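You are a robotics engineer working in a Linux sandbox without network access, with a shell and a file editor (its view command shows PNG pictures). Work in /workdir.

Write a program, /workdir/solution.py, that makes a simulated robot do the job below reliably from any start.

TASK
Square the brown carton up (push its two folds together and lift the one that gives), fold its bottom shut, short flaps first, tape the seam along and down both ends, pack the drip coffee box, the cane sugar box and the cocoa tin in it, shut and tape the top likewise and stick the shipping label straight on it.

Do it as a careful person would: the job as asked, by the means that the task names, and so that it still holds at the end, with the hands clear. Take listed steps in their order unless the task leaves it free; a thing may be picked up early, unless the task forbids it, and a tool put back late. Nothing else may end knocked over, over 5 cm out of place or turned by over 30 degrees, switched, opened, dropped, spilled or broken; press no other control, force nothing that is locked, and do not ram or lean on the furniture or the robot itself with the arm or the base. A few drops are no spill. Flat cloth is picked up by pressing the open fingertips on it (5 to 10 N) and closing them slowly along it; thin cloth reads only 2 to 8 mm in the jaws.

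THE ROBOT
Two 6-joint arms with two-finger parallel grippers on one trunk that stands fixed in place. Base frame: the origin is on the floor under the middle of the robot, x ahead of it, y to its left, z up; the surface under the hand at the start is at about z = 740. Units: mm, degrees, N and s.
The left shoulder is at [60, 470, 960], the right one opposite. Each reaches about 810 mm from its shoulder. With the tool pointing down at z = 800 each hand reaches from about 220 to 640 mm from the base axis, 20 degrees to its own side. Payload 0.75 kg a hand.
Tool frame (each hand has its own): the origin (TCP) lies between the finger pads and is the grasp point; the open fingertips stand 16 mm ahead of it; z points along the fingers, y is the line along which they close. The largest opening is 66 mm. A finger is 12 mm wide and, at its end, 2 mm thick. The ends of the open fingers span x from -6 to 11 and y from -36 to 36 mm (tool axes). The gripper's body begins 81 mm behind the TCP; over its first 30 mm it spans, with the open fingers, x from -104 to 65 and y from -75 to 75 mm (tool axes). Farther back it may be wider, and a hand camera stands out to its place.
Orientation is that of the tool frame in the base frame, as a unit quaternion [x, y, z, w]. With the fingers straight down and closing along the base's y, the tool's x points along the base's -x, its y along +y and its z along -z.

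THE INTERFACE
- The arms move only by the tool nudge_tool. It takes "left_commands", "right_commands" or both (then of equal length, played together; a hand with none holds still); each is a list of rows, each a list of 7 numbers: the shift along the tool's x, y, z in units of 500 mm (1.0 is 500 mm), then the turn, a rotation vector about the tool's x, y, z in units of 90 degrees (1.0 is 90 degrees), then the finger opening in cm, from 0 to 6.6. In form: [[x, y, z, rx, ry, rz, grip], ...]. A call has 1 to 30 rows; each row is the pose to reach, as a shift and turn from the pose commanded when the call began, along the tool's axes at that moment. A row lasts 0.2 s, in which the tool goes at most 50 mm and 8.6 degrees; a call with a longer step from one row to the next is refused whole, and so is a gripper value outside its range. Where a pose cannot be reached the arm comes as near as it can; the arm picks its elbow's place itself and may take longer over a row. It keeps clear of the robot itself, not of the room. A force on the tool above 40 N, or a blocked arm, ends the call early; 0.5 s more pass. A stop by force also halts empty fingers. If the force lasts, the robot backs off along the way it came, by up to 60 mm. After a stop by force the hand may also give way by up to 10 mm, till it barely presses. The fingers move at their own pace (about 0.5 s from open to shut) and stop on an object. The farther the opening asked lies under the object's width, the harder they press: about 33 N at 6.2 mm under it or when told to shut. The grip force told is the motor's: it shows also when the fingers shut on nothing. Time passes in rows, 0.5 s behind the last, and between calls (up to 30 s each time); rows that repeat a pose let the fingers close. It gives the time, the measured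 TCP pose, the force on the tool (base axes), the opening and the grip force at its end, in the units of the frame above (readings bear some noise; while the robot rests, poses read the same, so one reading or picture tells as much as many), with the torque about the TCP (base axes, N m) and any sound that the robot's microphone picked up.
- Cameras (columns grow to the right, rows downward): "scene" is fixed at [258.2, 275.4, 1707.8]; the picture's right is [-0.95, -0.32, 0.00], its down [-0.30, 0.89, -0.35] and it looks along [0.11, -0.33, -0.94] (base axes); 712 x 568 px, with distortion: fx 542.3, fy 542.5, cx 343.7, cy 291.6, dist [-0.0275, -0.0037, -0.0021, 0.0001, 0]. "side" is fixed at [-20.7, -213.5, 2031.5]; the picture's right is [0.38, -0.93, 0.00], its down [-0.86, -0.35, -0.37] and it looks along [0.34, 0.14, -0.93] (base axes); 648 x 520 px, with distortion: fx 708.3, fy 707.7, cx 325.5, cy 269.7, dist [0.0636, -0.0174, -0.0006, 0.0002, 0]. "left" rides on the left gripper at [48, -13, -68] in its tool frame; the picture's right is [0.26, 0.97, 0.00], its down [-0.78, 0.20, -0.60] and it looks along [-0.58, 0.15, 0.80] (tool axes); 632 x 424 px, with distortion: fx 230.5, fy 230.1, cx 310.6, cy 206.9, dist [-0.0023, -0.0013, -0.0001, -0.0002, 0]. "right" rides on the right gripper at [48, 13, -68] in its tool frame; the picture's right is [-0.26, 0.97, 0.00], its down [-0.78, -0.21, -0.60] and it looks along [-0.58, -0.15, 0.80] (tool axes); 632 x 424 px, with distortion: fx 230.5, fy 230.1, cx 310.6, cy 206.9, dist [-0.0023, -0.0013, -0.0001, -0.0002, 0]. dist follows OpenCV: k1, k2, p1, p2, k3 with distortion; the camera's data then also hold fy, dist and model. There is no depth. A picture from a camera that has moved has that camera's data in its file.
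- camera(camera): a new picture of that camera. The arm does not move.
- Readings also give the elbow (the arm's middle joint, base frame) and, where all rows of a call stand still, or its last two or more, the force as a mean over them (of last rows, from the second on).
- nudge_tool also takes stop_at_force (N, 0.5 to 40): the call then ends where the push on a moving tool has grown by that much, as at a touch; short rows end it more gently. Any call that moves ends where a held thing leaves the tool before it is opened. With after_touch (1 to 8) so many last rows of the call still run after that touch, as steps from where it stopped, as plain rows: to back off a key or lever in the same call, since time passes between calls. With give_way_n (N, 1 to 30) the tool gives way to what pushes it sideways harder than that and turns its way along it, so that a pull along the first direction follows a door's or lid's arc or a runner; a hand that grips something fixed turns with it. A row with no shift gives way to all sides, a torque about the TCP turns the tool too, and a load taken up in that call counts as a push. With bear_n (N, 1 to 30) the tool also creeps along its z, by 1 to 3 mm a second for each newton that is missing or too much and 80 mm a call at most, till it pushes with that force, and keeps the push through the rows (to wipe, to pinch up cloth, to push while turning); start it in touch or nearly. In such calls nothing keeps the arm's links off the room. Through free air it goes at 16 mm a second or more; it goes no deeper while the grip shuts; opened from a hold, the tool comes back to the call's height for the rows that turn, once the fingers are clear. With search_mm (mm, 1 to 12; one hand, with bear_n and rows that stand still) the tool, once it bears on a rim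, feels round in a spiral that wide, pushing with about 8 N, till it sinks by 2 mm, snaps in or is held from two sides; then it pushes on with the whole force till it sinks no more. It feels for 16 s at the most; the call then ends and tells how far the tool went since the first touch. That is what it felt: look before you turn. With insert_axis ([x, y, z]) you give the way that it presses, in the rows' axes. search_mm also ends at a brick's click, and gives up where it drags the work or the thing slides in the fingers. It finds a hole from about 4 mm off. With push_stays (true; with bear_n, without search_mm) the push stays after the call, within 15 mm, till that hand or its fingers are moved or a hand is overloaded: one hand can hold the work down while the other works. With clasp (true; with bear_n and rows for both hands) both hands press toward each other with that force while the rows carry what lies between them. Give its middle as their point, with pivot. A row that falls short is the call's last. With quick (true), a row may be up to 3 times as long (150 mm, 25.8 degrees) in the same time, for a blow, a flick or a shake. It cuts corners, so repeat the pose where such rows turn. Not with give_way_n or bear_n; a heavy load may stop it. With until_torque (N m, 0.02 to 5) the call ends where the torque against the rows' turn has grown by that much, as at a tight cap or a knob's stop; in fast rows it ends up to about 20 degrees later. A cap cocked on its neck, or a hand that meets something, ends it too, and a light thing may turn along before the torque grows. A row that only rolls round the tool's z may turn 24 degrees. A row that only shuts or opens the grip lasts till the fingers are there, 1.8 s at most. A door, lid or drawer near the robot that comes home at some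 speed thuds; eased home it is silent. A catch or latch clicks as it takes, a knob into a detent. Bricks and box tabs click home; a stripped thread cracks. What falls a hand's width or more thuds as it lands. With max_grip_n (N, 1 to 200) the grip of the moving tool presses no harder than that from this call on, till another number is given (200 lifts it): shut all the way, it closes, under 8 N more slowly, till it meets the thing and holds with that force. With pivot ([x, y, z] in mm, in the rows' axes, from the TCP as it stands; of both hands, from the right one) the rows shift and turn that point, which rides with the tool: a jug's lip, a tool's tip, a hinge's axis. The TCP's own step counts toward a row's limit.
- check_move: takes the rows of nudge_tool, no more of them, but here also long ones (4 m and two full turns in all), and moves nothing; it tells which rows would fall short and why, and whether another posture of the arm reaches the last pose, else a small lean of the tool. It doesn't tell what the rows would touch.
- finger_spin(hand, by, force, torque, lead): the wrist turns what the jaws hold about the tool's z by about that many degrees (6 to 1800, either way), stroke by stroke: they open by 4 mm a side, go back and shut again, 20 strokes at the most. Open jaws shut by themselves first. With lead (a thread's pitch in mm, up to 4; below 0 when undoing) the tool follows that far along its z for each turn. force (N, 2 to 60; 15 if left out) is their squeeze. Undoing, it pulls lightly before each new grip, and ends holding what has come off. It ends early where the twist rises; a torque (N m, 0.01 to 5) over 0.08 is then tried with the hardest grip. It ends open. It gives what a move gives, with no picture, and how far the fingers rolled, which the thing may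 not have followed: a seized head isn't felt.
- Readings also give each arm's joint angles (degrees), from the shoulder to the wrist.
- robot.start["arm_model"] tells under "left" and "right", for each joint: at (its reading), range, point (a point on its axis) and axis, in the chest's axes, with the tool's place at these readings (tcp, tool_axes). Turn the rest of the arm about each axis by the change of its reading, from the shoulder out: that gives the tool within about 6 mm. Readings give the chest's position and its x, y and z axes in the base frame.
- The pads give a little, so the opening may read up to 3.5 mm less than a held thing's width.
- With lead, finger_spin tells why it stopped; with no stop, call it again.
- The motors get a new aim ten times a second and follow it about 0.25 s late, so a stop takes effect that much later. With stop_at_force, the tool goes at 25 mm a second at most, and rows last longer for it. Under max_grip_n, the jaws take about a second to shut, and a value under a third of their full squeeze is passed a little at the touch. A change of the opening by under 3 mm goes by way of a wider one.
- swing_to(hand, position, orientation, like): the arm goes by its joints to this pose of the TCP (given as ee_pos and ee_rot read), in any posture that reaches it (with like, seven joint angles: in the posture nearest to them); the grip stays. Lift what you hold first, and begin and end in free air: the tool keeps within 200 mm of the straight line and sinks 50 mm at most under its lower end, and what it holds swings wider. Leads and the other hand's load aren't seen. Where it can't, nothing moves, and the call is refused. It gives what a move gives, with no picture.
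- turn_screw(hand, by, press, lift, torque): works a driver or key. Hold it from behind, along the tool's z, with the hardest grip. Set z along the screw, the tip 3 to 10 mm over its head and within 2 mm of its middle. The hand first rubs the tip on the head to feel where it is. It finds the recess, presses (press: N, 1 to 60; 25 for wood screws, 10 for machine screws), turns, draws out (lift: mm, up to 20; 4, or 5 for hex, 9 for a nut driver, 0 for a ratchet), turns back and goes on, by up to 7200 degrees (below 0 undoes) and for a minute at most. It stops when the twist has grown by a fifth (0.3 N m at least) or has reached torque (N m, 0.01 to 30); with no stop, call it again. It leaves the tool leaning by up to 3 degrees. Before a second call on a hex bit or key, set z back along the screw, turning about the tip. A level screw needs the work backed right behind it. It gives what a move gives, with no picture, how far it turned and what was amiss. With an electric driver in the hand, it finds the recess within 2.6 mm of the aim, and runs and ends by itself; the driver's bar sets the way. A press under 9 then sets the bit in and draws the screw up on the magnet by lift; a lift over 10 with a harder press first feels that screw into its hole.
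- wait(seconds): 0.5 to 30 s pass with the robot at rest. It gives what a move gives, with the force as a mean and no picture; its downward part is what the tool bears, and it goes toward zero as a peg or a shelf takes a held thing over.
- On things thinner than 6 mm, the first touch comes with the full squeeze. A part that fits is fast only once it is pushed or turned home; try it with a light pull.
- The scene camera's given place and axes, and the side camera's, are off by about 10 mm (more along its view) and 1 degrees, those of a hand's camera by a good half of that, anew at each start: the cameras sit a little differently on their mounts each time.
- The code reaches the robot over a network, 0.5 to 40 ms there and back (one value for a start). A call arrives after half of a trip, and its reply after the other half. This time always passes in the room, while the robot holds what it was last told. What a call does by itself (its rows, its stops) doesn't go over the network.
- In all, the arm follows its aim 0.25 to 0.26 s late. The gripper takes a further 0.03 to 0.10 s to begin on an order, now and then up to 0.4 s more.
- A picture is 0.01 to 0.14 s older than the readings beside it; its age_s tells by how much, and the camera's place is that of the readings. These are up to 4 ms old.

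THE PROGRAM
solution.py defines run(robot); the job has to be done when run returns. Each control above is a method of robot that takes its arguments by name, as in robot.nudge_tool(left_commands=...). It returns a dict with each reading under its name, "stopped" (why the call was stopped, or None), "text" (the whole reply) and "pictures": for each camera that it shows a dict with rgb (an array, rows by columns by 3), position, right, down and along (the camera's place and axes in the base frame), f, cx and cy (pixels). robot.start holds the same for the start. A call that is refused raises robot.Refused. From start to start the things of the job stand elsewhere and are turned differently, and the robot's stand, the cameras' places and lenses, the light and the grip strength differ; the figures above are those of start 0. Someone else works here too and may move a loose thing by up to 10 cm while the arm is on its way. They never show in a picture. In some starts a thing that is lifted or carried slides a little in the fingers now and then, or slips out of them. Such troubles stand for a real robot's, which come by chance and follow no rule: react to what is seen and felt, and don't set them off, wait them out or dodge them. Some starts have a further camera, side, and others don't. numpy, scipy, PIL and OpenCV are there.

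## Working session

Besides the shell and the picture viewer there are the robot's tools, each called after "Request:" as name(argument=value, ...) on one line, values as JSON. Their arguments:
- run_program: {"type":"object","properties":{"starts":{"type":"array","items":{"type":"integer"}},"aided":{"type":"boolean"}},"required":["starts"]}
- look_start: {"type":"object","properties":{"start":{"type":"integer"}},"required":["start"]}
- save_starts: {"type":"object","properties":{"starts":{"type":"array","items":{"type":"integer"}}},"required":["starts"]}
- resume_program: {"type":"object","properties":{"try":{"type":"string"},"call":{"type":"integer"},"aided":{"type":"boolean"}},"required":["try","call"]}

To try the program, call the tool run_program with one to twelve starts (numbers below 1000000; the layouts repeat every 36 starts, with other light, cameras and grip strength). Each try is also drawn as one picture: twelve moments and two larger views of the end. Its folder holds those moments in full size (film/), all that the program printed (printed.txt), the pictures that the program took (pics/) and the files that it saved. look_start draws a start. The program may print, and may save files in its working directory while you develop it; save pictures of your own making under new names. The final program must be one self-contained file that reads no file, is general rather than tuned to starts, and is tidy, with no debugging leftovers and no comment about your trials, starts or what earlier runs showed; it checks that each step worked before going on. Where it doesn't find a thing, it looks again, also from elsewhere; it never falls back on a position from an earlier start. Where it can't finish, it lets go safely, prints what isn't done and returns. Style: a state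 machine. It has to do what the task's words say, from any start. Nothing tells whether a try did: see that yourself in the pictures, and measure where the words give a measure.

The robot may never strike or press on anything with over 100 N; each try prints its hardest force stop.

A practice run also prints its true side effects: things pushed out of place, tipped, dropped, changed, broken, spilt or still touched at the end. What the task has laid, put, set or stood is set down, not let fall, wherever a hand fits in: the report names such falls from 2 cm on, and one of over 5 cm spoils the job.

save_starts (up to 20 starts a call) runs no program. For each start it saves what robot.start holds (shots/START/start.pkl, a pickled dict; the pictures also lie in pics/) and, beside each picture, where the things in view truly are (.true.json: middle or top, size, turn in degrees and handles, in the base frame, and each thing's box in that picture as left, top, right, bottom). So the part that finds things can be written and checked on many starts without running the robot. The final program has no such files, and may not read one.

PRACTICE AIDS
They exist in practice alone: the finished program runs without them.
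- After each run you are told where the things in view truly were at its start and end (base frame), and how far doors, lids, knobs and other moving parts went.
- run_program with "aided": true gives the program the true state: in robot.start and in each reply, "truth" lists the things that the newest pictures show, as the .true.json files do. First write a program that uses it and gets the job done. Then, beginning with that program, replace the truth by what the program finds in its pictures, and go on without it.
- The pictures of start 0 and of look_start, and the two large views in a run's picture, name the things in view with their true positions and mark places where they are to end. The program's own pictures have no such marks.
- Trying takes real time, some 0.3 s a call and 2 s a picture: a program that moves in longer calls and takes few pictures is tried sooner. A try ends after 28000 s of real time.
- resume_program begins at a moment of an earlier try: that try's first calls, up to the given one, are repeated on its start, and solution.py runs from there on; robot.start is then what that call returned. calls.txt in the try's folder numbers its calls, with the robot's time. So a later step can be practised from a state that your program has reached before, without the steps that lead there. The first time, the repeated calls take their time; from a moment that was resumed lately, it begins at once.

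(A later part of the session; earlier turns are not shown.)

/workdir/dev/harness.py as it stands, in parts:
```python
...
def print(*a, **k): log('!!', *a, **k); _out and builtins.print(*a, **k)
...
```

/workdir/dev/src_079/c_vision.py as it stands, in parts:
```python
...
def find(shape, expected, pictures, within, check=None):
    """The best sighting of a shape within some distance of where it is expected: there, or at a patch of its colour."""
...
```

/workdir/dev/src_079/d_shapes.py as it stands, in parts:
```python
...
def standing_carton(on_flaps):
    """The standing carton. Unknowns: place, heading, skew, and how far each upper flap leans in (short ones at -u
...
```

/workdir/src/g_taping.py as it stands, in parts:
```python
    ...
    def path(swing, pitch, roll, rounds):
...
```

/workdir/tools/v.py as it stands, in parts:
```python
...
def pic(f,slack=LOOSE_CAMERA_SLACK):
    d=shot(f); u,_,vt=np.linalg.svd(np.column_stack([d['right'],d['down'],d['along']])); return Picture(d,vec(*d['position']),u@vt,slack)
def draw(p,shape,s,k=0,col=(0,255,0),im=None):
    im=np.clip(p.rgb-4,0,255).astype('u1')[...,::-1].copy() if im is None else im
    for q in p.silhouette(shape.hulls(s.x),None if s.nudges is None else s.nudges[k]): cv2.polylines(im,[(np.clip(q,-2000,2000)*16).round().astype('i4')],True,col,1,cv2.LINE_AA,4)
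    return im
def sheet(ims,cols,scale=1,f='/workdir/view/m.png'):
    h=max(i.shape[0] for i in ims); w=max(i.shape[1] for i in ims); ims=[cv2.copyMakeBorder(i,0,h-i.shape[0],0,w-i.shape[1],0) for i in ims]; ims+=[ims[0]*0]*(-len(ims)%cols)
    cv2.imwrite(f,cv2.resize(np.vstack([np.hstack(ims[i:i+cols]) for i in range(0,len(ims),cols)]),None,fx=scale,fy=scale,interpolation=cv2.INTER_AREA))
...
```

```bash
cd /workdir; cat src/e_eyes.py src/d_shapes.py; ls runs/079_start12012/pics | tail -40; cat runs/079_start12012/printed.txt; sed -n 465,500p runs/079_start12012/calls.txt
```

```text
# ----------------------------------------------------------------------------------------------- looking

# A view: the hand's heading from the arm's own plane, its pitch and its roll.
VIEWS = [(0, 72, 0), (28, 55, 0), (-28, 58, 0), (0, 90, 0), (35, 80, 0), (-15, 42, 0)]
SEAM_VIEWS = [((0, 58, 0), (55, 58, 0)), ((-22, 45, 0), (72, 48, 0)), ((22, 68, 0), (40, 42, 0))]   # left, right
CALIBRATION_VIEWS = [(0, 75, 0), (35, 45, 55), (-35, 50, -60), (10, 90, -140), (25, 75, 110), (0, 55, 150),
                     (20, 35, -90), (60, 50, 0), (-20, 60, 70), (45, 70, -30), (-45, 80, 0)]

# The edges of an open finger in the hand camera's view: where each begins, its way, and the steps along it.
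FINGER_EDGES = [((-0.9, 32.5, 15.7), (-.36, .1, -1), range(3, 56, 4)), ((-0.9, 32.5, 15.7), (1, 0, 0), range(3, 8)),
                ((8.6, 34.8, 15.7), (.21, .42, -1), range(3, 43, 3))]


def camera_mount(picture, tool, brightest):
    """How a hand's camera sits on its mount, from where it shows the fingers: they are dark in every picture."""
    triples = np.array([[np.add(start, np.multiply(way, step)), np.add(start, np.multiply(way, step + 1)), (3, 38, 0)]
                        for start, way, steps in FINGER_EDGES for step in steps])
    points, ahead, within = (tool.p + np.vstack([triples, triples * (1, -1, 1)]) @ tool.R.T).transpose(1, 0, 2)
    prior = np.diag(MOUNT_SPREAD ** -2)

    def settle(nudge):
        for reach in (32, 24, 16, 12, 8, 4, 3, 3):
            pixels = picture.project(points, nudge)
            normals = (picture.project(ahead, nudge) - pixels)[:, ::-1] * (1, -1)
            outward = np.sign(((pixels - picture.project(within, nudge)) * normals).sum(1))
            normals *= (outward / np.hypot(*normals.T))[:, None]
            offsets = np.arange(-reach, reach, 0.25)
            profile = read_off(brightest, pixels[:, None] + normals[:, None] * offsets[:, None])
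            rise = (profile[:, 6:] - profile[:, :-6]) * (profile[:, :-6] < 100)
            error, found = offsets[rise.argmax(1) + 3], rise.max(1) > 10
            jacobian = np.array([((picture.project(points, nudge + step) - pixels) * normals).sum(1) / 0.1
                                 for step in 0.1 * np.eye(6)]).T
            weighted = jacobian.T * found / ((reach / 5) ** 2 + error ** 2)
            nudge = nudge + np.linalg.solve(weighted @ jacobian + prior, weighted @ error - prior @ nudge)
        return (found / (1 + error ** 4)).mean(), nudge

    starts = (np.r_[tool.R @ shift, NONE] for shift in cuboid(*[(0, -8, 8)] * 3))
    agreement, nudge = max(map(settle, starts), key=lambda result: result[0])
    if agreement < 0.7:
        raise Setback("the fingers were not made out")
    return (nudge.reshape(2, 3) @ tool.R).ravel()


class Eyes:
    """Takes pictures, calibrates the arms by them and finds things."""

    def __init__(self, hands):
        self.hands = hands
        self.slack = LOOSE_CAMERA_SLACK
        self.cells = cuboid(range(200, 700, 10), range(0, 500, 10), (TABLE,))
        self.bare = np.zeros(len(self.cells), bool)

    def shoot(self, camera):
        shot = self.hands.robot.camera(camera=camera)["pictures"][camera]
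        left, _, right = np.linalg.svd(np.column_stack([shot["right"], shot["down"], shot["along"]]))
        return shot, vec(*shot["position"]), left @ right

    def overview(self, camera="scene"):
        return Picture(*self.shoot(camera), LOOSE_CAMERA_SLACK)

    def snap(self, arm):
        """A picture from a hand's camera, where it now is; it also adds to the map of the bare table."""
        self.hands.wait(0.5)
        shot, p, R = self.shoot(arm.name)
        picture = Picture(shot, *self.hands.corrected(arm, p, R), self.slack)
        picture.remounted(self.hands.where(arm).R, arm.mount)
        if self.slack is CAMERA_SLACK:
            self.bare |= picture.sample(picture.plain & (picture.strength < .08), self.cells)
        return picture

    def viewpoint(self, arm, target, distance, view):
        """A posture from which the camera sees the target clear of the fingers, as near to the view as may be."""
        swing, pitch, roll = view
        for lower, farther in itertools.product((0, 12, 24, 36), (1, .85, 1.2)):
            R = pitched(heading_of(target - arm.shoulder) + swing * arm.sign, pitch - lower, roll * arm.sign)
            camera = target - R @ unit(vec(-.26, -.06 * arm.sign, .96)) * distance * farther
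            pose = Pose(camera - R @ vec(48, 13 * arm.sign, -68), R, OPEN, NONE)
            for q in sorted(arm.postures(pose), key=lambda q: abs(q[3])):
                if ((q > LOWEST + 8).all() and (q < HIGHEST - 8).all() and abs(q[0] - 20) < 70 and abs(q[3]) < 125
                        and arm.spare_reach(pose) > 12 and self.hands.clearance(arm, q) > 35):
                    return q
        return None

    def look(self, arm, target, distance, view):
        q = self.viewpoint(arm, target, distance, view)
        if q is None:
            return None
        if abs(q - arm.q).max() > 0.5:
            self.hands.travel(arm, q)
        if arm.goal.grip < OPEN:
            self.hands.grip(arm, OPEN)
        return self.snap(arm)

    def locate(self, what, seek, target, distance, arms, enough=0.8):
        """Look from view after view till seek(pictures) gives a good sighting. The first views aim at the target,
        later ones at what was glimpsed or around it, and the fixed cameras help with where to aim."""
        best = Sighting(None, None, 0, None)
        for k, view in enumerate(VIEWS):
            if k == 2 and best.quality < 0.4:
                fixed = [name for name in self.hands.robot.start["pictures"] if name not in ("left", "right")]
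                glimpses = [seek([self.overview(name)]) for name in fixed]
                best = best_of([best, *(glimpse._replace(quality=min(glimpse.quality, .45)) for glimpse in glimpses)])
            aim = vec(*best.x[:2], target[2]) if best.quality > 0.3 else target + (k > 1) * 110 * toward(90 * k)
            pictures = [picture for arm in arms if (picture := self.look(arm, aim, distance, view))]
            if pictures:
                best = best_of([best, seek(pictures)])
            if best.quality > max(enough - 0.06 * k, 0.55):
                return best
        raise Setback(f"the {what} was not found")

    def calibrate(self, flat):
        """Find both cameras' mounts from the fingers, then the joints' offsets from many views of the flat carton."""
        hands, pictures, effects, mounts = self.hands, [], [], []
        for index, arm in enumerate(hands.arms):
            own = []
            for view in CALIBRATION_VIEWS:
                picture = self.look(arm, vec(*flat[:2], TABLE), 360, view)
                if picture and fit(FLAT_CARTON, flat, [picture]).quality > 0.35:
                    _, R, axes, points = arm.chain(arm.q)
                    joints = np.vstack([np.radians(np.cross(axes, picture.p - points)).T, axes.T])
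                    effects.append(np.kron(np.eye(2)[index], np.hstack([joints, np.kron(np.eye(2), R)])))
                    own.append((picture, hands.where(arm)))
                if len(own) == 6:
                    break
            hands.rest(arm)
            if len(own) < 4:
                raise Setback("the flat carton was seen too seldom")
            mounts.append(camera_mount(*own[0], np.max([picture.value for picture, _ in own], axis=0)))
            pictures += [picture.remounted(tool.R, mounts[-1]) for picture, tool in own]
        effect, spread = np.vstack(effects), np.diag(np.tile(ARM_SPREAD, 2) ** 2)
        slack = np.tile(CAMERA_SLACK, len(pictures))
        covariance = effect @ spread @ effect.T + np.diag(slack ** 2)
        sighting = fit(FLAT_CARTON, flat, pictures, covariance)
        errors = spread @ effect.T @ np.linalg.solve(covariance, sighting.nudges.ravel())
        unexplained = (sighting.nudges.ravel() - effect @ errors) / slack
        if sighting.quality < 0.3 or unexplained.std() > 1.3:
            raise Setback("the views of the flat carton disagree")
        for arm, mount, error in zip(hands.arms, mounts, errors.reshape(2, 12)):
            arm.zero, arm.mount, arm.q = error[:6], mount + error[6:], arm.q + error[:6]
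            arm.goal = arm.pose_at(arm.q, arm.goal.grip)
        self.slack = CAMERA_SLACK
        return sighting


# ------------------------------------------------------------------------------------------------ shapes

# The carton: half its length and width to the middle of the walls and to their outside; from its middle to the
# creases of the short and the long flaps; a flap's length; the height of its middle on its flaps and on its bottom.
HALF_LENGTH, HALF_WIDTH, OUTER_LENGTH, OUTER_WIDTH = 106.8, 76.7, 108.5, 78.5
SHORT_CREASE, LONG_CREASE, FLAP = 46.5, 50.3, 76.5
ON_FLAPS, ON_BOTTOM = TABLE + 126.5, TABLE + 52.5
LABEL_HEIGHT = TABLE + 75

Good = namedtuple("Good", "colour size")
COFFEE, SUGAR, TIN = "drip coffee box", "cane sugar box", "cocoa tin"
GOODS = {COFFEE: Good("teal", (105, 52, 42)), SUGAR: Good("yellow", (108, 42, 30)), TIN: Good("red", (54, 54, 40))}


def cuboid(*ranges):
    return np.array(list(itertools.product(*ranges)), float)


def cylinder(x, y, radius, heights):
    return np.array([(x + radius * c, y + radius * s, z) for c, s in map(cos_sin, range(0, 360, 18)) for z in heights])


def rigid(colour, parts, z, period):
    return Shape(colour, lambda x: [Frame(*x, z).place(part) for part in parts], vec(100, 100, 60), period)


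FLAT_CARTON = rigid("card", [
    cuboid((-181, 181), (-50, 50), (.5, 10)),
    cuboid((-177, -33), (-123, 123), (5, 10)), cuboid((-27, 177), (-126.5, 126.5), (8, 12)),
    cuboid((-177, 27), (-126.5, 126.5), (0, 4)), cuboid((33, 177), (-123, 123), (2, 6))], TABLE, 180)
LABEL = [cuboid((-50, 50), (-32, 32), (0,))]

# The tape gun, from its roller: x runs from the handle to the roller, z along the roller.
GUN_HANDLE = vec(-230.5, 33.2, 0)
GUN_RED = [cuboid((-64.5, 64.5), (-10.3, 10.3), (-14, 14)) + GUN_HANDLE, cylinder(-106, 60, 38, (25.3,))]
GUN_ROLL = cylinder(-106, 60, 54, (-25, 25))
GUN_HEIGHT = TABLE + 29
LYING_GUN = rigid("red", [part - GUN_HANDLE for part in GUN_RED], GUN_HEIGHT, 360)


def gun_pose(roll, incline, height, colour, part, least):
    """What shows red of a gun that has come to rest in some way, and a check that another part shows its colour."""
    def posed(colour, parts):
        axes = turn(-incline * Y) @ turn(roll * X)
        return rigid(colour, [(part - GUN_HANDLE) @ axes.T for part in parts], TABLE + height, 360)

    def check(x, picture):
        outline = picture.silhouette(posed(colour, [part]).hulls(x))
        return (picture.filled(outline) & picture.mask(colour)).sum() > least * cv2.contourArea(outline[0])

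    return posed("red", GUN_RED[:1] if roll else GUN_RED), check


GUN_POSES = {"hub up": gun_pose(0, 0, 29, "red", GUN_RED[1], 0.75),
             "on edge": gun_pose(-90, 21.5, 33, "card", GUN_ROLL, 0.33),
             "hub down": gun_pose(180, 5, 21, "card", GUN_ROLL, 0.12)}


def lying_tube(x):
    """The opened carton on its front wall: place and heading of that wall, and the angle of the short walls."""
    co, si = cos_sin(x[3])
    ring = [(u * (105 + 3.5 * si) + 150 * co * up, (4 + 153 * si) * up) for u in (-1, 1) for up in (0, 1)]
    return [Frame(*x[:3], TABLE).place(np.array([(u, v, z) for u, z in ring for v in (-125, 125)]))]


TUBE = Shape("card", lying_tube, vec(100, 100, 60, 30), 180)


def standing_carton(on_flaps):
    """The standing carton. Unknowns: place, heading, skew, and how far each upper flap leans in (short ones at -u
    and +u, long ones at -v and +v); standing on its flaps, how far those lean in."""
    unit_flap = cuboid((-1, 1), (0, FLAP), (-1.75, 1.75))
    body = cuboid((-OUTER_LENGTH, OUTER_LENGTH), (-OUTER_WIDTH, OUTER_WIDTH), (-48.4 if on_flaps else -52.5, 48.4))
    creases = [(-X, HALF_LENGTH, SHORT_CREASE, 72), (X, HALF_LENGTH, SHORT_CREASE, 72),
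               (-Y, HALF_WIDTH, LONG_CREASE, 102), (Y, HALF_WIDTH, LONG_CREASE, 102)]

    def hulls(x):
        parts = [body]
        for k, angle in enumerate(x[4:]):
            out, distance, height, half = creases[k % 4]
            up, (co, si) = (Z if k < 4 else -Z), cos_sin(angle)
            axes = np.array([half * (LEVEL - abs(out)), up * co - out * si, out * co + up * si])
            parts.append(out * distance + up * height + unit_flap @ axes)
        frame = Frame(*x[:3], ON_FLAPS if on_flaps else ON_BOTTOM)
        frame.v = toward(x[2] + 90 + x[3])
        return [frame.place(part) for part in parts]

    return Shape("card", hulls, np.r_[100, 100, 60, 4, [25] * 4, [2] * 4 * on_flaps], 180)


def good_shape(name, size):
    length, width, height = size
    if name != TIN:
        hull = cuboid((-length / 2, length / 2), (-width / 2, width / 2), (0, height))
    elif length == width:
        hull = cylinder(0, 0, width / 2, (0, height))
    else:
        hull = cylinder(0, height / 2, height / 2, (-width / 2, width / 2))[:, [0, 2, 1]]
    return rigid(GOODS[name].colour, [hull], TABLE, 1 if length == width else 180)


# Where the tape is to lie, from the middle of the carton's top: up the +u end, along the seam and down the other end.
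TAPE_SPOTS = np.array([(OUTER_LENGTH, 0, z) for z in (-40, -25, -12)] + [(u, 0, 0) for u in np.linspace(95, -95, 9)]
                      + [(-OUTER_LENGTH, 0, z) for z in (-12, -25, -40)])
TAPE_CONTRAST = 0.075


def tape_contrast(picture, top, nudge):
    """How much each of the tape's spots differs from the card to both sides of it; -1 where it is not in view."""
    normals = np.where(TAPE_SPOTS[:, 2:] < 0, np.sign(TAPE_SPOTS[:, :1]) * top.u, Z)
    rays = picture.p - top.place(TAPE_SPOTS)
    seen = (rays * normals).sum(1) > 0.22 * np.linalg.norm(rays, axis=1)
    card = picture.mask("card")
    colours = []
    for v in (-46, -11, 11, 46):
        points = top.place(TAPE_SPOTS + v * Y)
        colours.append(np.log(read_off(picture.rgb, picture.project(points, nudge)[None])[0] + 1))
        seen &= picture.sample(card if abs(v) > 20 else picture.value > 40, points, nudge)
    change = (colours[1] + colours[2] - colours[0] - colours[3]) / 2
    return np.where(seen, np.linalg.norm(change - 0.6 * change.mean(1, keepdims=True), axis=1), -1)


def on_feeder(x, picture):
    """Whether the dark top of the feeder shows on three sides of a label."""
    around = np.vstack([cuboid(range(-10, 71, 20), (-45, 45), (0,)), cuboid((70,), (-20, 0, 20), (0,))])
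    ahead = Frame(x[0], x[1], wrap(x[2], 180), LABEL_HEIGHT)
    return picture.sample(picture.value < .75 * picture.grey, ahead.place(around)).mean() > .8


def held_gun(hand, grip, spread):
    """The gun's handle and hub in the hand. Unknowns: how far the gun has slid along and across the fingers, and how
    far it has turned about their closing line and about the tool's axis."""
    def hulls(x):
        p, R = shifted_grip(grip, x)
        return [hand.p + (part - p) @ R @ hand.R.T for part in GUN_RED]

    return Shape("red", hulls, spread, 360)


def shifted_grip(grip, x):
    p, R = grip
    return p + R @ vec(x[0], 0, x[1]), R @ turn(vec(0, x[2], x[3]))


530_left.json
530_left.png
532_right.json
532_right.png
537_scene.json
537_scene.png
546_left.json
546_left.png
550_right.json
550_right.png
554_scene.json
554_scene.png
563_left.json
563_left.png
567_right.json
567_right.png
571_scene.json
571_scene.png
580_left.json
580_left.png
584_right.json
584_right.png
587_left.json
587_left.png
591_right.json
591_right.png
594_scene.json
594_scene.png
603_left.json
603_left.png
607_right.json
607_right.png
611_scene.json
611_scene.png
620_left.json
620_left.png
624_right.json
624_right.png
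628_scene.json
628_scene.png
stand_up: the carton has been moved
splay: stopped in row 7 (left hand): the arm was blocked (hand on the other arm); the commanded pose is now the measured one
splay: stopped in row 7 (left hand): the arm was blocked (hand on the other arm); the commanded pose is now the measured one
splay: stopped in row 7 (left hand): the arm was blocked (hand on the other arm); the commanded pose is now the measured one
splay: stopped in row 7 (left hand): the arm was blocked (hand on the other arm); the commanded pose is now the measured one
splay: stopped in row 7 (left hand): the arm was blocked (hand on the other arm); the commanded pose is now the measured one
splay: stopped in row 7 (left hand): the arm was blocked (hand on the other arm); the commanded pose is now the measured one
Not done: shutting the top, taping the top, the label
465 703.6 s nudge_tool
466 709.1 s nudge_tool
467 710.4 s nudge_tool
468 713.9 s nudge_tool
469 722.4 s wait
470 724.1 s nudge_tool
471 725.9 s swing_to
472 727.6 s nudge_tool
473 728.6 s wait
474 728.6 s camera
475 729.9 s swing_to
476 731.2 s swing_to
477 733.0 s nudge_tool
478 734.0 s wait
479 734.0 s camera
480 735.3 s wait
481 735.3 s camera
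482 736.4 s wait
483 736.4 s camera
484 738.2 s swing_to
485 739.6 s swing_to
486 740.9 s swing_to
487 740.9 s camera
488 743.7 s nudge_tool
489 746.6 s nudge_tool
490 748.3 s swing_to
491 749.6 s swing_to
492 750.8 s swing_to
493 752.6 s swing_to
494 754.3 s nudge_tool
495 755.3 s wait
496 755.3 s camera
497 757.1 s swing_to
498 758.8 s nudge_tool
499 759.8 s wait
500 759.8 s camera
```

```bash
cd /workdir; cat src/c_vision.py; ls runs/079_start1001/film runs/079_start1001
```

```text
# ------------------------------------------------------------------------------------------------ vision

# Colours in the plane of log(R/G), log(B/G): the range of hue and the least strength.
COLOURS = {"card": (-70, -38, 0.2), "yellow": (-100, -69, 0.3), "red": (-24, 20, 0.25),
           "teal": (160, 203, 0.2)}
CAMERA_SLACK = vec(1.5, 1.5, 1.5, .2, .2, .2)
LOOSE_CAMERA_SLACK = vec(10, 10, 10, 2, 2, 2)
MOUNT_SPREAD = vec(5, 5, 5, .4, .4, .4)
ARM_SPREAD = vec(.7, .7, .5, 1.6, 1.3, 2.2, .4, .4, .4, .2, .2, .2)   # joint offsets, and what is left of the mount

# colour: what it is seen by; hulls(x): its convex parts for the unknowns x (place, heading and maybe more);
# spread: how far each unknown may be from the guess; period: the turn after which it looks the same.
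Shape = namedtuple("Shape", "colour hulls spread period")
Sighting = namedtuple("Sighting", "shape x quality nudges")


def read_off(image, pixels):
    """An image's values at a grid of sub-pixel places."""
    return cv2.remap(image, pixels.astype("f4"), None, cv2.INTER_LINEAR, None, cv2.BORDER_REPLICATE)


class Picture:
    """An undistorted picture, split into brightness, hue and colour strength, with its camera's pose."""

    def __init__(self, shot, p, R, slack):
        self.p, self.R, self.slack = p, R, slack
        self.focal, self.centre = vec(shot["f"], shot.get("fy", shot["f"])), vec(shot["cx"], shot["cy"])
        lens = np.array([[self.focal[0], 0, self.centre[0]], [0, self.focal[1], self.centre[1]], [0, 0, 1]])
        rgb = cv2.undistort(np.asarray(shot["rgb"]), lens, vec(*shot.get("dist", [0] * 5)))
        self.rgb = cv2.GaussianBlur(rgb.astype("f4"), (0, 0), 0.7) + 4
        self.value = self.rgb.max(2)
        chroma = np.log(self.rgb[..., ::2] / self.rgb[..., 1:2])
        grey = (self.value > 80) & (self.value < 250) & (np.linalg.norm(chroma - (-.04, .01), axis=2) < .2)
        self.grey = np.median(self.value[grey]) if grey.sum() > 500 else 160
        if grey.sum() > 500:
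            chroma -= np.median(chroma[grey], axis=0)
        self.hue = np.degrees(np.arctan2(chroma[..., 1], chroma[..., 0]))
        self.strength = np.hypot(chroma[..., 0], chroma[..., 1])
        self.plain = (self.value > .5 * self.grey) & (self.strength < .2)
        self.found = {}

    def remounted(self, tool_axes, mount):
        self.p, self.R = self.p + tool_axes @ mount[:3], turn(tool_axes @ mount[3:]) @ self.R
        return self

    def project(self, points, nudge=None):
        """Pixels of points; nudge shifts and turns the camera."""
        p, R = (self.p, self.R) if nudge is None else (self.p + nudge[:3], turn(nudge[3:]) @ self.R)
        local = (points - p) @ R
        return local[:, :2] / np.maximum(local[:, 2:], 15) * self.focal + self.centre

    def on_plane(self, pixel, z):
        ray = self.R @ vec(*((pixel - self.centre) / self.focal), 1)
        return self.p + ray * (z - self.p[2]) / min(ray[2], -0.05)

    def sample(self, mask, points, nudge=None):
        """The mask's values at points; those outside the picture read False."""
        column, row = self.project(points, nudge).round().astype(int).T
        inside = (row >= 0) & (row < mask.shape[0]) & (column >= 0) & (column < mask.shape[1])
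        return inside & mask[row * inside, column * inside].astype(bool)

    def mask(self, colour):
        if colour in ("light", "white"):
            return self.plain & (self.value > min(248, self.grey * (.8 if colour == "light" else 1.15)))
        low, high, least = COLOURS[colour]
        return ((self.hue - low) % 360 < high - low) & (self.strength > least) & (self.value > 28)

    def keep_broad(self, colour):
        """Take the colour out of all but a colour's broad patches; returns their mask."""
        disc = cv2.getStructuringElement(cv2.MORPH_ELLIPSE, (9, 9))
        self.strength *= cv2.morphologyEx(self.mask(colour).astype("u1"), cv2.MORPH_OPEN, disc)
        return self.mask(colour)

    def blobs(self, colour):
        """The outer contours of a colour's patches, the largest first."""
        if colour not in self.found:
            mask = cv2.morphologyEx(self.mask(colour).astype("u1"), cv2.MORPH_CLOSE, np.ones((3, 3), "u1"))
            contours, nesting = cv2.findContours(mask, cv2.RETR_CCOMP, cv2.CHAIN_APPROX_NONE)
            outer = [c[:, 0] for k, c in enumerate(contours) if nesting[0, k, 3] < 0 and cv2.contourArea(c) > 60]
            self.found[colour] = sorted(outer, key=cv2.contourArea, reverse=True)
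        return self.found[colour]

    def filled(self, polygons):
        image = np.zeros(self.value.shape, "u1")
        for polygon in polygons:
            cv2.fillPoly(image, [np.clip(polygon, -9999, 9999).round().astype("i4")], 1)
        return image.astype(bool)

    def silhouette(self, hulls, nudge=None):
        return [cv2.convexHull(self.project(hull, nudge).astype("f4"))[:, 0] for hull in hulls]

    def edges(self, blobs, colour, convex):
        """Sub-pixel points on the blobs' contours, and whether each is sure to be the thing's own edge."""
        points = np.vstack(blobs).astype(float)
        tangents = np.vstack([np.roll(blob, 3, 0) - np.roll(blob, -3, 0) for blob in blobs])
        keep = (points > 3).all(1) & (points < vec(*self.value.shape[::-1]) - 4).all(1) & tangents.any(1)
        if convex:
            keep &= edge_distance(points, [points])[0] > -1.5
        keep = np.flatnonzero(keep)
        keep = keep[::max(1, len(keep) // 250)]
        if not len(keep):
            return np.zeros((0, 2)), np.zeros(0, bool)
        normals = tangents[keep, ::-1] * (1, -1) / np.linalg.norm(tangents[keep], axis=1)[:, None]
        offsets = np.arange(-3, 4.1, 0.5)
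        probes = points[keep, None] + normals[:, None] * offsets[:, None]
        profile = read_off(self.rgb, probes)
        beyond = profile[:, -1]
        change = beyond - profile[:, 0]
        share = ((beyond[:, None] - profile) * change[:, None]).sum(2) / np.maximum((change ** 2).sum(1), 1)[:, None]
        depth = offsets[0] - 0.25 + 0.5 * np.clip(share, 0, 1).sum(1)
        column, row = np.clip(probes[:, -1].round().astype(int), 0, np.array(self.value.shape[::-1]) - 1).T
        sharp = np.ptp(np.log(beyond / profile[:, 0]), axis=1) > 0.12      # not a colour that fades into a highlight
        own = self.plain[row, column] & sharp | (colour in ("light", "white"))
        return points[keep] + normals * depth[:, None], own


def edge_distance(points, corner_sets):
    """Signed distances of points from a union of convex hulls, with the two corners and the normal of the edge
    that each belongs to (the corners are numbered through all the sets)."""
    best, first = np.full(len(points), np.inf), 0
    ends, normals = np.zeros((len(points), 2), int), np.zeros((len(points), 2))
    for corners in corner_sets:
        ring = cv2.convexHull(corners.astype("f4"), returnPoints=False)[:, 0]
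        pairs = np.column_stack([ring, np.roll(ring, -1)])
        sides = corners[pairs[:, 1]] - corners[ring]
        outward = sides[:, ::-1] * (1, -1) / np.maximum(np.hypot(*sides.T), 1e-6)[:, None]
        distances = points @ outward.T - (corners[ring] * outward).sum(1)
        side, distance = distances.argmax(1), distances.max(1)
        nearer = distance < best
        best[nearer] = distance[nearer]
        ends[nearer], normals[nearer] = first + pairs[side[nearer]], outward[side[nearer]]
        first += len(corners)
    return best, ends, normals


def blobs_on(picture, shape, x):
    """The patches of the shape's colour that touch its silhouette; of a convex shape only those mostly within it."""
    hulls = shape.hulls(x)
    expected = picture.filled(picture.silhouette(hulls))
    return [blob for blob in picture.blobs(shape.colour)
            if (picture.filled([blob]) & expected).sum() > (.3 if len(hulls) == 1 else .1) * cv2.contourArea(blob)]


def fit(shape, guess, pictures, camera_covariance=None):
    """Adjust a shape's unknowns, and slightly the cameras' poses, till its outline lies on the patches' edges."""
    count, n = len(pictures), len(guess)
    sizes = [len(hull) for hull in shape.hulls(guess)]
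    if camera_covariance is None:
        camera_covariance = np.diag(np.concatenate([picture.slack for picture in pictures]) ** 2)
    prior = np.diag(np.r_[shape.spread ** -2.0, np.zeros(6 * count)])
    prior[n:, n:] = np.linalg.inv(camera_covariance)
    start = np.r_[guess, np.zeros(6 * count)]
    state, evidence = start.copy(), {}
    for sweep, scale in enumerate((20, 20, 14, 10, 7, 5, 4, 3, 2, 1.5, 1.2, 1, 1, 1)):
        corners = np.vstack(shape.hulls(state[:n]))
        varied = [np.vstack(shape.hulls(state[:n] + step)) for step in 0.1 * np.eye(n)]
        normal, gradient, agreeing = prior.copy(), prior @ (state - start), []
        for k, picture in enumerate(pictures):
            if sweep in (0, 5) and (blobs := blobs_on(picture, shape, state[:n])):
                evidence[k] = picture.edges(blobs, shape.colour, len(sizes) == 1)
            if k not in evidence or len(evidence[k][0]) < 10:
                agreeing.append(0)
                continue
            points, own = evidence[k]
            columns = np.r_[:n, n + 6 * k:n + 6 * k + 6]
            nudge = state[columns[n:]]
            pixels = picture.project(corners, nudge)
            slopes = (np.array([picture.project(c, nudge) for c in varied]
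                               + [picture.project(corners, nudge + step) for step in 0.1 * np.eye(6)]) - pixels) / 0.1
            error, ends, normals = edge_distance(points, np.split(pixels, np.cumsum(sizes)[:-1]))
            sides = pixels[ends[:, 1]] - pixels[ends[:, 0]]
            t = np.clip(((points - pixels[ends[:, 0]]) * sides).sum(1) / ((sides ** 2).sum(1) + 1e-9), 0, 1)[:, None]
            jacobian = -((slopes[:, ends[:, 0]] * (1 - t) + slopes[:, ends[:, 1]] * t) * normals).sum(2).T
            counts = own | (error > -max(1.5, scale / 3))
            weights = counts / (scale ** 2 + error ** 2) / 2
            normal[np.ix_(columns, columns)] += jacobian.T @ (jacobian * weights[:, None])
            gradient[columns] += jacobian.T @ (error * weights)
            agreeing.append((abs(error) < 2).sum() / max(counts.sum(), 20))
        state -= np.linalg.solve(normal, gradient)
    nudges = state[n:].reshape(count, 6)
    quality = min(min(agreement, coverage(picture, shape, state[:n], nudge))
                  for picture, nudge, agreement in zip(pictures, nudges, agreeing))
    return Sighting(shape, state[:n], quality, nudges)


def best_of(sightings):
    return max(sightings, key=lambda sighting: sighting.quality)


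def coverage(picture, shape, x, nudge):
    """The share of a silhouette that has the shape's colour; what is dark or coloured otherwise may hide some."""
    polygons = picture.silhouette(shape.hulls(x), nudge)
    expected, blobs = picture.filled(polygons), blobs_on(picture, shape, x)
    if len(polygons) == 1 and blobs:
        blobs = [cv2.convexHull(np.vstack(blobs))[:, 0]]
    seen = picture.filled(blobs)
    whole = max(expected.sum(), cv2.contourArea(polygons[0]), 1)
    shown = (expected & seen).sum()
    return min(shown / max((expected & (seen | picture.plain)).sum(), 1), 1.6 * shown / whole)


def find(shape, expected, pictures, within, check=None):
    """The best sighting of a shape within some distance of where it is expected: there, or at a patch of its colour."""
    def guesses():
        yield expected
        hulls, picture = shape.hulls(expected), pictures[0]
        middle = hulls[0].mean(0)
        for blob in picture.blobs(shape.colour)[:12]:
            shift = (picture.on_plane((blob.min(0) + blob.max(0)) / 2, middle[2]) - middle)[:2]
            guess = np.r_[expected[:2] + shift, expected[2:]]
            main, whole = map(cv2.contourArea, picture.silhouette([hulls[0] + vec(*shift, 0),
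                                                                   np.vstack(hulls) + vec(*shift, 0)]))
            if norm(shift) < within + 60 and .15 * main < cv2.contourArea(blob) < 2.2 * whole:
                for extra in range(0, shape.period, 45):
                    yield guess + extra * np.eye(len(guess))[2]

    best = Sighting(shape, expected, 0, None)
    for guess in guesses():
        sighting = fit(shape, guess, pictures)
        if (sighting.quality > best.quality and norm(sighting.x[:2] - expected[:2]) < within
                and (check is None or check(sighting.x, pictures[0]))):
            best = sighting
        if best.quality > 0.88:
            break
    best.x[2] = expected[2] + wrap(best.x[2] - expected[2], shape.period)
    return best


runs/079_start1001:
calls.txt
film
film.png
pics
printed.txt
solution.py

runs/079_start1001/film:
00_0s.png
01_48s.png
02_78s.png
03_131s.png
04_186s.png
05_265s.png
06_362s.png
07_512s.png
08_576s.png
09_686s.png
10_802s.png
11_964s.png
```

```bash
cd /workdir; cat > /tmp/a.py <<'E'
exec(open('/workdir/tools/v.py').read())
d='/workdir/runs/079_start12012/pics/'
print(sorted([os.path.basename(f) for f in glob.glob(d+'*.png')],key=lambda s:int(s.split('_')[0])))
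ims=[]
for fs in (('523_left','528_right'),('546_left','550_right')):
    P=[pic(d+f+'.png') for f in fs]
    sh=standing_carton(False)
    for fl in ((78,78,52,52),(0,0,0,0),(52,52,78,78)):
        s=find(sh,np.r_[375,-50,-56,0,fl],P,280)
        print(fs,fl,s.x,round(s.quality,2))
        if fl[0]==78: ims+=[draw(p,sh,s,k) for k,p in enumerate(P)]
sheet(ims,2)
E
python3 /tmp/a.py
```

```text
['000_scene.png', '000_left.png', '000_right.png', '000_side.png', '006_right.png', '010_left.png', '014_left.png', '019_left.png', '023_left.png', '028_left.png', '033_left.png', '039_right.png', '042_right.png', '047_right.png', '052_right.png', '057_right.png', '061_right.png', '065_scene.png', '068_left.png', '071_left.png', '075_right.png', '081_left.png', '097_left.png', '114_left.png', '129_right.png', '137_right.png', '145_right.png', '150_scene.png', '176_left.png', '182_right.png', '188_scene.png', '196_left.png', '200_right.png', '202_left.png', '204_right.png', '212_scene.png', '226_left.png', '230_right.png', '236_scene.png', '263_left.png', '268_right.png', '275_right.png', '279_right.png', '289_right.png', '295_right.png', '310_right.png', '336_right.png', '365_right.png', '370_left.png', '373_right.png', '376_left.png', '381_right.png', '386_scene.png', '401_left.png', '406_right.png', '410_scene.png', '427_left.png', '436_right.png', '445_left.png', '449_left.png', '457_right.png', '465_left.png', '471_left.png', '479_right.png', '487_left.png', '491_left.png', '494_right.png', '498_scene.png', '523_left.png', '528_right.png', '530_left.png', '532_right.png', '537_scene.png', '546_left.png', '550_right.png', '554_scene.png', '563_left.png', '567_right.png', '571_scene.png', '580_left.png', '584_right.png', '587_left.png', '591_right.png', '594_scene.png', '603_left.png',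 '607_right.png', '611_scene.png', '620_left.png', '624_right.png', '628_scene.png']
('523_left', '528_right') (78, 78, 52, 52) [365.5 -48.3 -58.2   0.3  78.   82.   52.4  20.4] 0.75
('523_left', '528_right') (0, 0, 0, 0) [370.1 -49.1 -57.9   0.2  30.5 -17.3   7.7  38.3] 0.73
('523_left', '528_right') (52, 52, 78, 78) [372.3 -49.5 -57.8   0.   74.5  29.6  49.6  51.9] 0.71
('546_left', '550_right') (78, 78, 52, 52) [371.  -51.7 -57.9  -0.   81.5  78.   50.5  42.9] 0.76
('546_left', '550_right') (0, 0, 0, 0) [370.4 -42.2 -58.   -0.2  21.5  27.1   7.  -13.9] 0.68
('546_left', '550_right') (52, 52, 78, 78) [370.4 -49.5 -57.9   0.1  75.5  31.   49.9  51.9] 0.73
```

View /workdir/view/m.png

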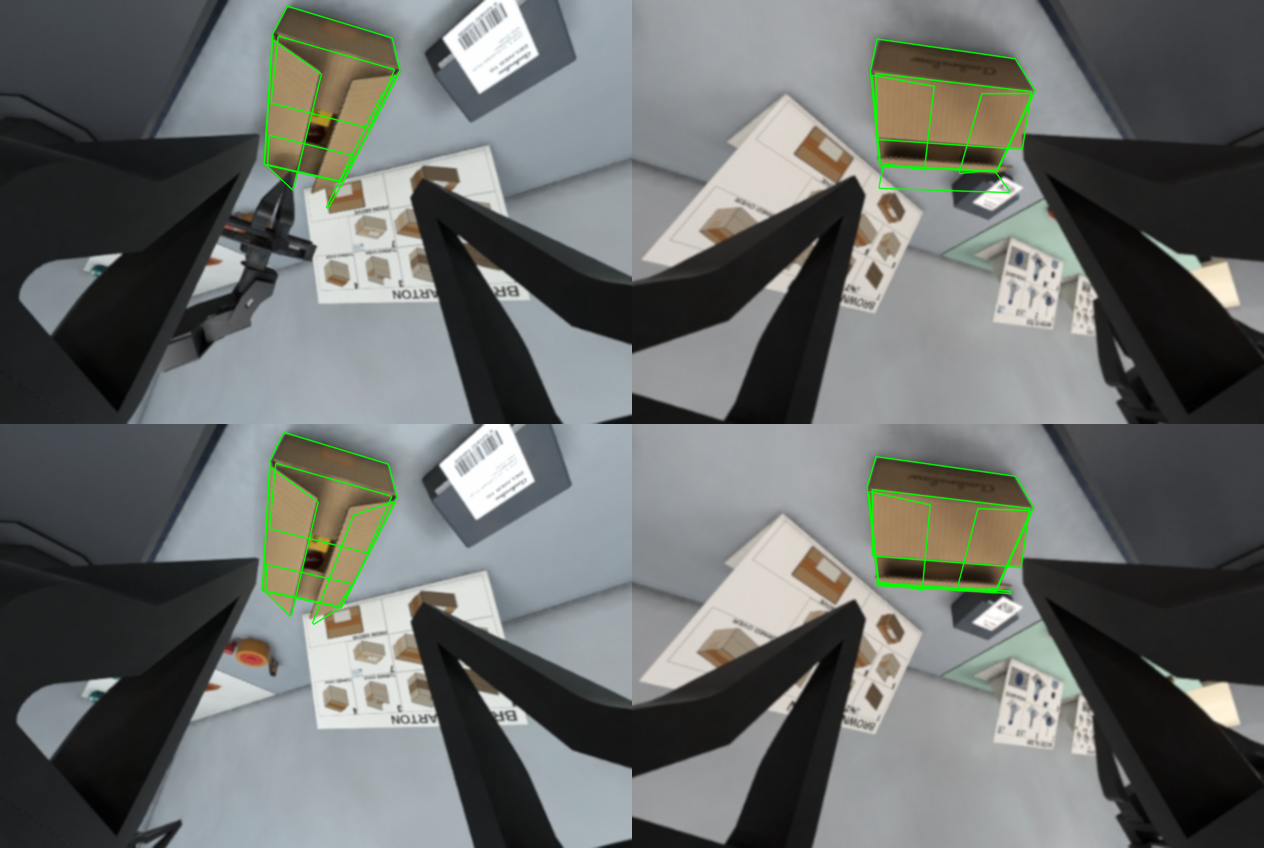

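```bash
cd /workdir; cat dev/harness.py; cat tools/s.sh tools/o.sh; python3 - <<'E'
import cv2,glob
im=cv2.imread('runs/079_start1001/film.png'); print(im.shape); print(cv2.imread(glob.glob('runs/079_start1001/film/11*')[0]).shape)
E
for r in runs/079_*; do echo $r $(tail -1 $r/calls.txt); done
```

```text
# ======== development harness (not part of the final program)
import os, pickle, builtins, time, traceback
np.set_printoptions(precision=1, suppress=True, linewidth=200)
_out = open('out.txt', 'a', buffering=1) if 'runs' in os.getcwd() else None
def log(*a, **k): builtins.print(*a, file=_out, **k)
def print(*a, **k): log('!!', *a, **k); _out and builtins.print(*a, **k)
class Spy:
    def __init__(s, robot, n=0):
        s.r, s.n, s.start, s.Refused, s.T, s.now, s.log, s.t = robot, n, robot.start, robot.Refused, {}, {}, [], 0; s.note(robot.start)
    def note(s, r):
        t = r.get('truth') or []; s.now = {x['name']: x for x in (t['things'] if isinstance(t, dict) else t)}
        for k, x in s.now.items():
            if k in s.T and 'centre' in x and (k == 'brown carton' or 'carton' not in k) and k != 'leaflet' and (d := norm(vec(*x['centre']) - s.T[k]['centre'])) > 25 and min(norm(vec(*r.get(a + '_ee_pos', (0, 0, 0))) - x['centre']) for a in ('left', 'right')) > (60 if 'gun' not in k and 'carton' not in k else 230) and 'left_ee_pos' in r: log(f'  MOVED {s.n}', k, np.round(s.T[k]['centre']), '->', np.round(x['centre']))
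        s.T.update(s.now); s.t = r.get('time', s.t)
    def __getattr__(s, name):
        if name.startswith('__'): raise AttributeError(name)
        def call(**k):
            s.n += 1
            try: r = getattr(s.r, name)(**k)
            except s.Refused as e: log(f'  REFUSED {s.n}', str(e)[:150]); raise
            s.note(r); s.log.append((s.n, name, {k: v for k, v in r.items() if k != 'pictures'}))
            for l in r['text'].split('\n'):
                if 'out of reach' in l: log(f'  SHORT {s.n}', l[:5], l[50:190])
                if l.startswith('stopped'): log(f'  STOP {s.n}', l[8:100])
                if l.startswith('heard') and re.sub('rip|snap|[, ]', '', l[6:]): log(f'  SOUND {s.n}', l[6:80])
            return r
        return call
SPY = JOB = None
def flapstate():
    return ' '.join(f"{''.join(w[0] for w in n.split()[2:])}={t['now']:.0f}" for n, t in sorted(SPY.now.items()) if 'now' in t and 'carton' in n and abs(t['now']) > 2.5 and abs(t['now'] - 90) > 1.5 and 'back wall' not in n and 'right wall' not in n)
def true_carton():
    T = SPY.T
    try:
        p, q = vec(*T['brown carton back wall']['pivot']), vec(*T['brown carton left wall']['pivot']); u = unit(p - q)
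        v = unit(q - vec(*T['brown carton left wall']['centre']) - 1.75 * u); return np.r_[(p + q) / 2 - 75 * v, heading_of(u)]
    except KeyError: return np.zeros(4)
def hook(owner, name):
    def deco(f):
        old = owner[name] if isinstance(owner, dict) else getattr(owner, name)
        def new(*a, **k): return f(old, *a, **k)
        owner.__setitem__(name, new) if isinstance(owner, dict) else setattr(owner, name, new)
    return deco
@hook(Hands, 'move')
def _(old, s, left=None, right=None, **k):
    try: old(s, left, right, **k)
    finally:
        log(f'   m{SPY.n}', *[f"{a.name[0]} {s.tip(a).round().astype(int)} e{s.lag(a).round().astype(int)} F{np.round(s.reading[a.name+'_contact_force']).astype(int)} g{s.gap(a):.0f}" + (f" D{d:.0f}" if (d := norm(a.order.p - s.reading[a.name+'_ee_pos'])) > 45 else '')
                            for a, p in zip(s.arms, (left, right)) if p is not None], flapstate())
@hook(Hands, 'enter')
def _(old, s, arm, paths, touching=('carton',)):
    p = s.plan(arm, paths, touching); log(f'  enter {SPY.n} {arm.name} room {p.room:.0f} option', [k for k, x in enumerate(paths) if x is p.path], None if p.q is None else p.q.round().astype(int))
    return old(s, arm, paths, touching)
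PICS = []
@hook(Eyes, 'shoot')
def _(old, s, camera):
    r = old(s, camera); r[0]['n'] = SPY.n; return r
@hook(Picture, '__init__')
def _(old, s, shot, *a): old(s, shot, *a); s.n = shot.get('n', 0); PICS.append((s.n, s.p, s.R))
@hook(Picture, 'remounted')
def _(old, s, *a): old(s, *a); PICS.append((s.n, s.p, s.R)); return s
def overlay(shape, r, pictures):
    for k, p in enumerate(pictures):
        f = f'see_{p.n:04d}.jpg'; im = cv2.imread(f) if os.path.exists(f) else np.clip(p.rgb - 4, 0, 255).astype('u1')[..., ::-1].copy()
        for q in p.silhouette(shape.hulls(r.x), None if r.nudges is None else r.nudges[k]):
            cv2.polylines(im, [(np.clip(q, -2000, 2000) * 16).round().astype('i4')], True, (0, 255, 0) if r.quality > .6 else (0, 0, 255), 1, cv2.LINE_AA, 4)
        cv2.imwrite(f, im)
@hook(globals(), 'find')
def _(old, shape, expected, pictures, *a):
    t = time.process_time(); r = old(shape, expected, pictures, *a); overlay(shape, r, pictures)
    log(f'  find {[p.n for p in pictures]} {shape.colour} q {r.quality:.2f}', r.x, f'{time.process_time() - t:.1f}s'); return r
@hook(globals(), 'fit')
def _(old, shape, guess, pictures, cov=None):
    r = old(shape, guess, pictures, cov)
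    if cov is not None or shape.spread[0] < 10: overlay(shape, r, pictures); log(f'  fit {[p.n for p in pictures]} q {r.quality:.2f}', r.x)
    return r
@hook(Eyes, 'calibrate')
def _(old, s, flat):
    x = old(s, flat)
    for a in s.hands.arms: log('  cal', a.name, a.zero, a.mount)
    return x
@hook(Scene, 'see_flat')
def _(old, s, *a):
    r = old(s, *a); t = SPY.T.get('brown carton back wall')
    if t: u = unit((vec(*t['pivot']) - SPY.T['brown carton left wall']['pivot']) * LEVEL); log('  = flat', s.carton, 'err', s.carton - np.r_[(t['pivot'] - 180 * u)[:2], heading_of(u)])
    return r
@hook(Scene, 'see_carton')
def _(old, s, *a):
    r = old(s, *a); t = true_carton(); log('  = carton', s.carton, 'flaps', np.round(s.flaps).astype(int), *(['err', s.carton[:2] - t[:2], '%.1f' % wrap(s.carton[2] - t[3], 180), 'z %.0f' % t[2], flapstate()] if SPY.T else [])); return r
@hook(Scene, 'see_good')
def _(old, s, name, *a):
    old(s, name, *a); t = SPY.T.get(name); g = s.goods[name]
    if t: log('  =', name, g.origin[:2], 'err', g.origin[:2] - t['centre'][:2], '%.0f' % wrap(g.heading - t['yaw'], 1 if 'tin' in name else 180))
@hook(Scene, 'see_label')
def _(old, s, *a):
    old(s, *a); t = SPY.T.get('shipping label'); g = s.label
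    if t: log('  = label', g.origin[:2], 'err', g.origin[:2] - t['centre'][:2], '%.1f' % wrap(g.heading - t['yaw'] - 90, 180))
@hook(Scene, 'see_gun_pose')
def _(old, s):
    r = old(s); t = SPY.T.get('red tape gun'); log('  = pose', r, s.gun.origin[:2], round(s.gun.heading), *(['true', t['handles'][0], t['yaw'], t['tilt']] if t else [])); return r
@hook(Scene, 'see_gun')
def _(old, s, *a):
    old(s, *a); t = SPY.T.get('red tape gun'); g = s.gun
    if t: log('  = gun', g.origin[:2], 'err', (g.at(230.5 - 197, 0) - Frame(*t['centre'][:2], t['yaw']).at(141.5 - 197, 33 - 50.5))[:2], '%.1f' % wrap(g.heading - t['yaw']))
def true_roller(s):
    g = SPY.now.get('red tape gun')
    if not g: return ''
    from scipy.optimize import least_squares
    c, h = vec(*g['centre']), vec(*g['handles'][0]); G0 = s.hands.where(s.arm).R @ GUN_GRIP[1].T
    G = turn(least_squares(lambda x: np.r_[c + turn(x) @ G0 @ vec(-93.3, -17.2, 0) - h, 100 * ((turn(x) @ G0)[:, 2] @ G0[:, 1])], np.zeros(3)).x) @ G0
    t = true_carton(); u = toward(s.box.heading + wrap(t[3] - s.box.heading, 180)); o = c + G @ vec(141.5, -50.5, 0) - t[:3] - 52 * Z
    return 'true %.0f %.0f v %.0f psi %.0f' % (-o @ u, o[2], o @ np.cross(Z, u), math.degrees(math.atan2(-G[2, 0], G[:, 0] @ u)))
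@hook(TapeRun, 'go')
def _(old, s, *keys, **k):
    n = len(s.hands.sounds); r = old(s, *keys, **k); log(f'   t{SPY.n}', true_roller(s), 'est %.0f %.0f' % tuple(s.place), 'want', *np.round(s.key).astype(int), 'gap %.1f' % s.hands.gap(s.arm), *s.hands.sounds[n:], 'off %.0f %.0f' % (s.offset @ s.along, s.offset[2])); return r
@hook(Scene, 'see_tape')
def _(old, s):
    r = old(s); log('  = tape', *(f'{100 * x:.0f}' for x in r)); return r
@hook(Eyes, 'snap')
def _(old, s, arm):
    global LAST; LAST = old(s, arm); return LAST
@hook(Scene, 'in_carton')
def _(old, s, name):
    r = old(s, name); o = s.creases.place(cuboid(range(-99, 100, 2), range(-69, 70, 2), (0,))); cv2.imwrite(f'see_{LAST.n:04d}.jpg', np.clip(LAST.rgb[..., ::-1] - 4, 0, 255).astype('u1'))
    log('  = shares', *['%.2f' % (4 * LAST.sample(LAST.mask(g.colour), o).sum() / g.size[0] / g.size[1]) for g in GOODS.values()]); t = SPY.T.get(name); b = s.creases; c = true_carton(); log('  = in carton', name, r, *([np.round([(t['centre'] - c[:3]) @ b.u, (t['centre'] - c[:3]) @ b.v, t['centre'][2]]), 'yaw %.0f' % wrap(t['yaw'] - c[3], 180)] if t else [])); return r
@hook(globals(), 'measure_grip')
def _(old, eyes, grip, spread):
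    r = old(eyes, grip, spread); GRIPS.append((SPY.n, grip, r, eyes.hands.where(eyes.hands.right)[:2], SPY.now.get('red tape gun'))); return r
GRIPS = []
@hook(Job, 'advance')
def _(old, s):
    robot, s.hands.robot = s.hands.robot, None
    pickle.dump((plain(s), SPY.T), open(f'state_{SPY.n}.pkl', 'wb')); s.hands.robot = robot
    log(f'# {SPY.n} {s.state} t={SPY.t:.0f} real={time.time() - T0:.0f}')
    if s.state in STOP: s.state = None; s.todo = []; return
    old(s)
def plain(o, seen=None):
    """classes of this file by name, so that a later version can load them"""
    if isinstance(o, tuple) and hasattr(o, '_fields'): return ('@nt', type(o).__name__, [plain(x) for x in o])
    if isinstance(o, TapeRun): return None
    if isinstance(o, Eyes): return ('@eyes', o.bare, o.slack is CAMERA_SLACK)
    if isinstance(o, Hands): return ('@hands', [plain(a) for a in o.arms], plain(o.blocks), {k: v for k, v in o.reading.items() if k != 'pictures'})
    if isinstance(o, (Job, Arm, Frame)): return ('@', type(o).__name__, plain(o.__dict__))
    if isinstance(o, Scene): return {k: plain(v) for k, v in o.__dict__.items() if k not in ('hands', 'eyes', 'outline')} | dict(outline=o.outline and o.outline.x)
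    if isinstance(o, Counter): return o
    if isinstance(o, dict): return {k: plain(v) for k, v in o.items()}
    if isinstance(o, list): return [plain(x) for x in o]
    return o
def revive(o):
    if isinstance(o, tuple) and o and isinstance(o[0], str) and o[0] == '@nt': return globals()[o[1]](*map(revive, o[2]))
    if isinstance(o, tuple) and o and isinstance(o[0], str) and o[0] == '@': x = object.__new__(globals()[o[1]]); x.__dict__.update(revive(o[2])); return x
    if isinstance(o, Counter): return o
    if isinstance(o, dict): return {k: revive(v) for k, v in o.items()}
    if isinstance(o, list): return [revive(x) for x in o]
    return o
STOP = (); RESUME = None; STATE = None; T0 = time.time()
def run(robot):
    global SPY, JOB
    SPY = Spy(robot, RESUME[1] if RESUME else 0); JOB = job = Job(SPY)
    if RESUME:
        d, T = pickle.load(open(f'/workdir/runs/{RESUME[0]}/state_{RESUME[1]}.pkl', 'rb')); d = d[2]; h, e = d.pop('hands'), d.pop('eyes'); SPY.T = {**T, **SPY.T}
        job.scene.__dict__.update(revive(d.pop('scene'))); job.__dict__.update(revive(d)); job.eyes.bare = e[1]; x = job.scene.outline; job.scene.outline = None if x is None else Sighting({3: FLAT_CARTON, 4: TUBE, 8: standing_carton(False), 12: standing_carton(True)}[len(x)], x, 1, None); job.eyes.slack = CAMERA_SLACK if e[2] else LOOSE_CAMERA_SLACK
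        for a, b in zip(job.hands.arms, revive(h[1])): a.__dict__.update(b.__dict__)
        job.hands.blocks = revive(h[2]); job.hands.reading = {**h[3], **job.hands.reading}; job.state = STATE or job.state; job.setbacks.clear()
    try: job.run()
    except Exception: log(traceback.format_exc()); raise
    finally: log(f'# {SPY.n} end t={SPY.t:.0f} real={time.time() - T0:.0f}'); pickle.dump((SPY.log, PICS), open('log.pkl', 'wb')); pickle.dump(GRIPS, open('grips.pkl', 'wb'))
# tools/s.sh RUNNO : short summary of a batch
for d in /workdir/runs/$1_start*; do echo "== ${d##*/} $(grep '^#' $d/out.txt | tail -1)"; grep -E '^(!!|  = tape|  MOVED|  STOP|  SOUND|  REFUSED|  SHORT|  = in carton.*False|Trace|[A-Za-z]*Error)' $d/out.txt | sed -E 's/\[ +/[/g; s/ +/ /g' | cut -c1-${W:-110} | head -${N:-14}; done
# tools/o.sh RUN [from-state-call] [to]  : out.txt between calls
awk -v a=${2:-0} -v b=${3:-99999} '{if(match($0,/^(# |   [mt])[0-9]+/)){s=substr($0,RSTART,RLENGTH);gsub(/[^0-9]/,"",s);n=s+0} if(n>=a&&n<=b)print}' /workdir/runs/$1/out.txt | sed -E 's/\[ +/[/g; s/ +/ /g; s/ \]/]/g' | cut -c1-${W:-160}
(1000, 1280, 3)
(400, 640, 3)
runs/079_start1001 647 963.9 s swing_to
runs/079_start10010 633 963.9 s swing_to
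runs/079_start11011 800 1183.7 s swing_to
runs/079_start12012 583 871.6 s swing_to
runs/079_start2002 635 953.2 s swing_to
runs/079_start3003 792 1158.0 s swing_to
runs/079_start4004 654 1001.0 s swing_to
runs/079_start5005 648 970.9 s swing_to
runs/079_start6006 630 932.8 s swing_to
runs/079_start7007 717 1074.1 s swing_to
runs/079_start8008 689 1025.8 s swing_to
runs/079_start9009 709 1047.5 s swing_to
```

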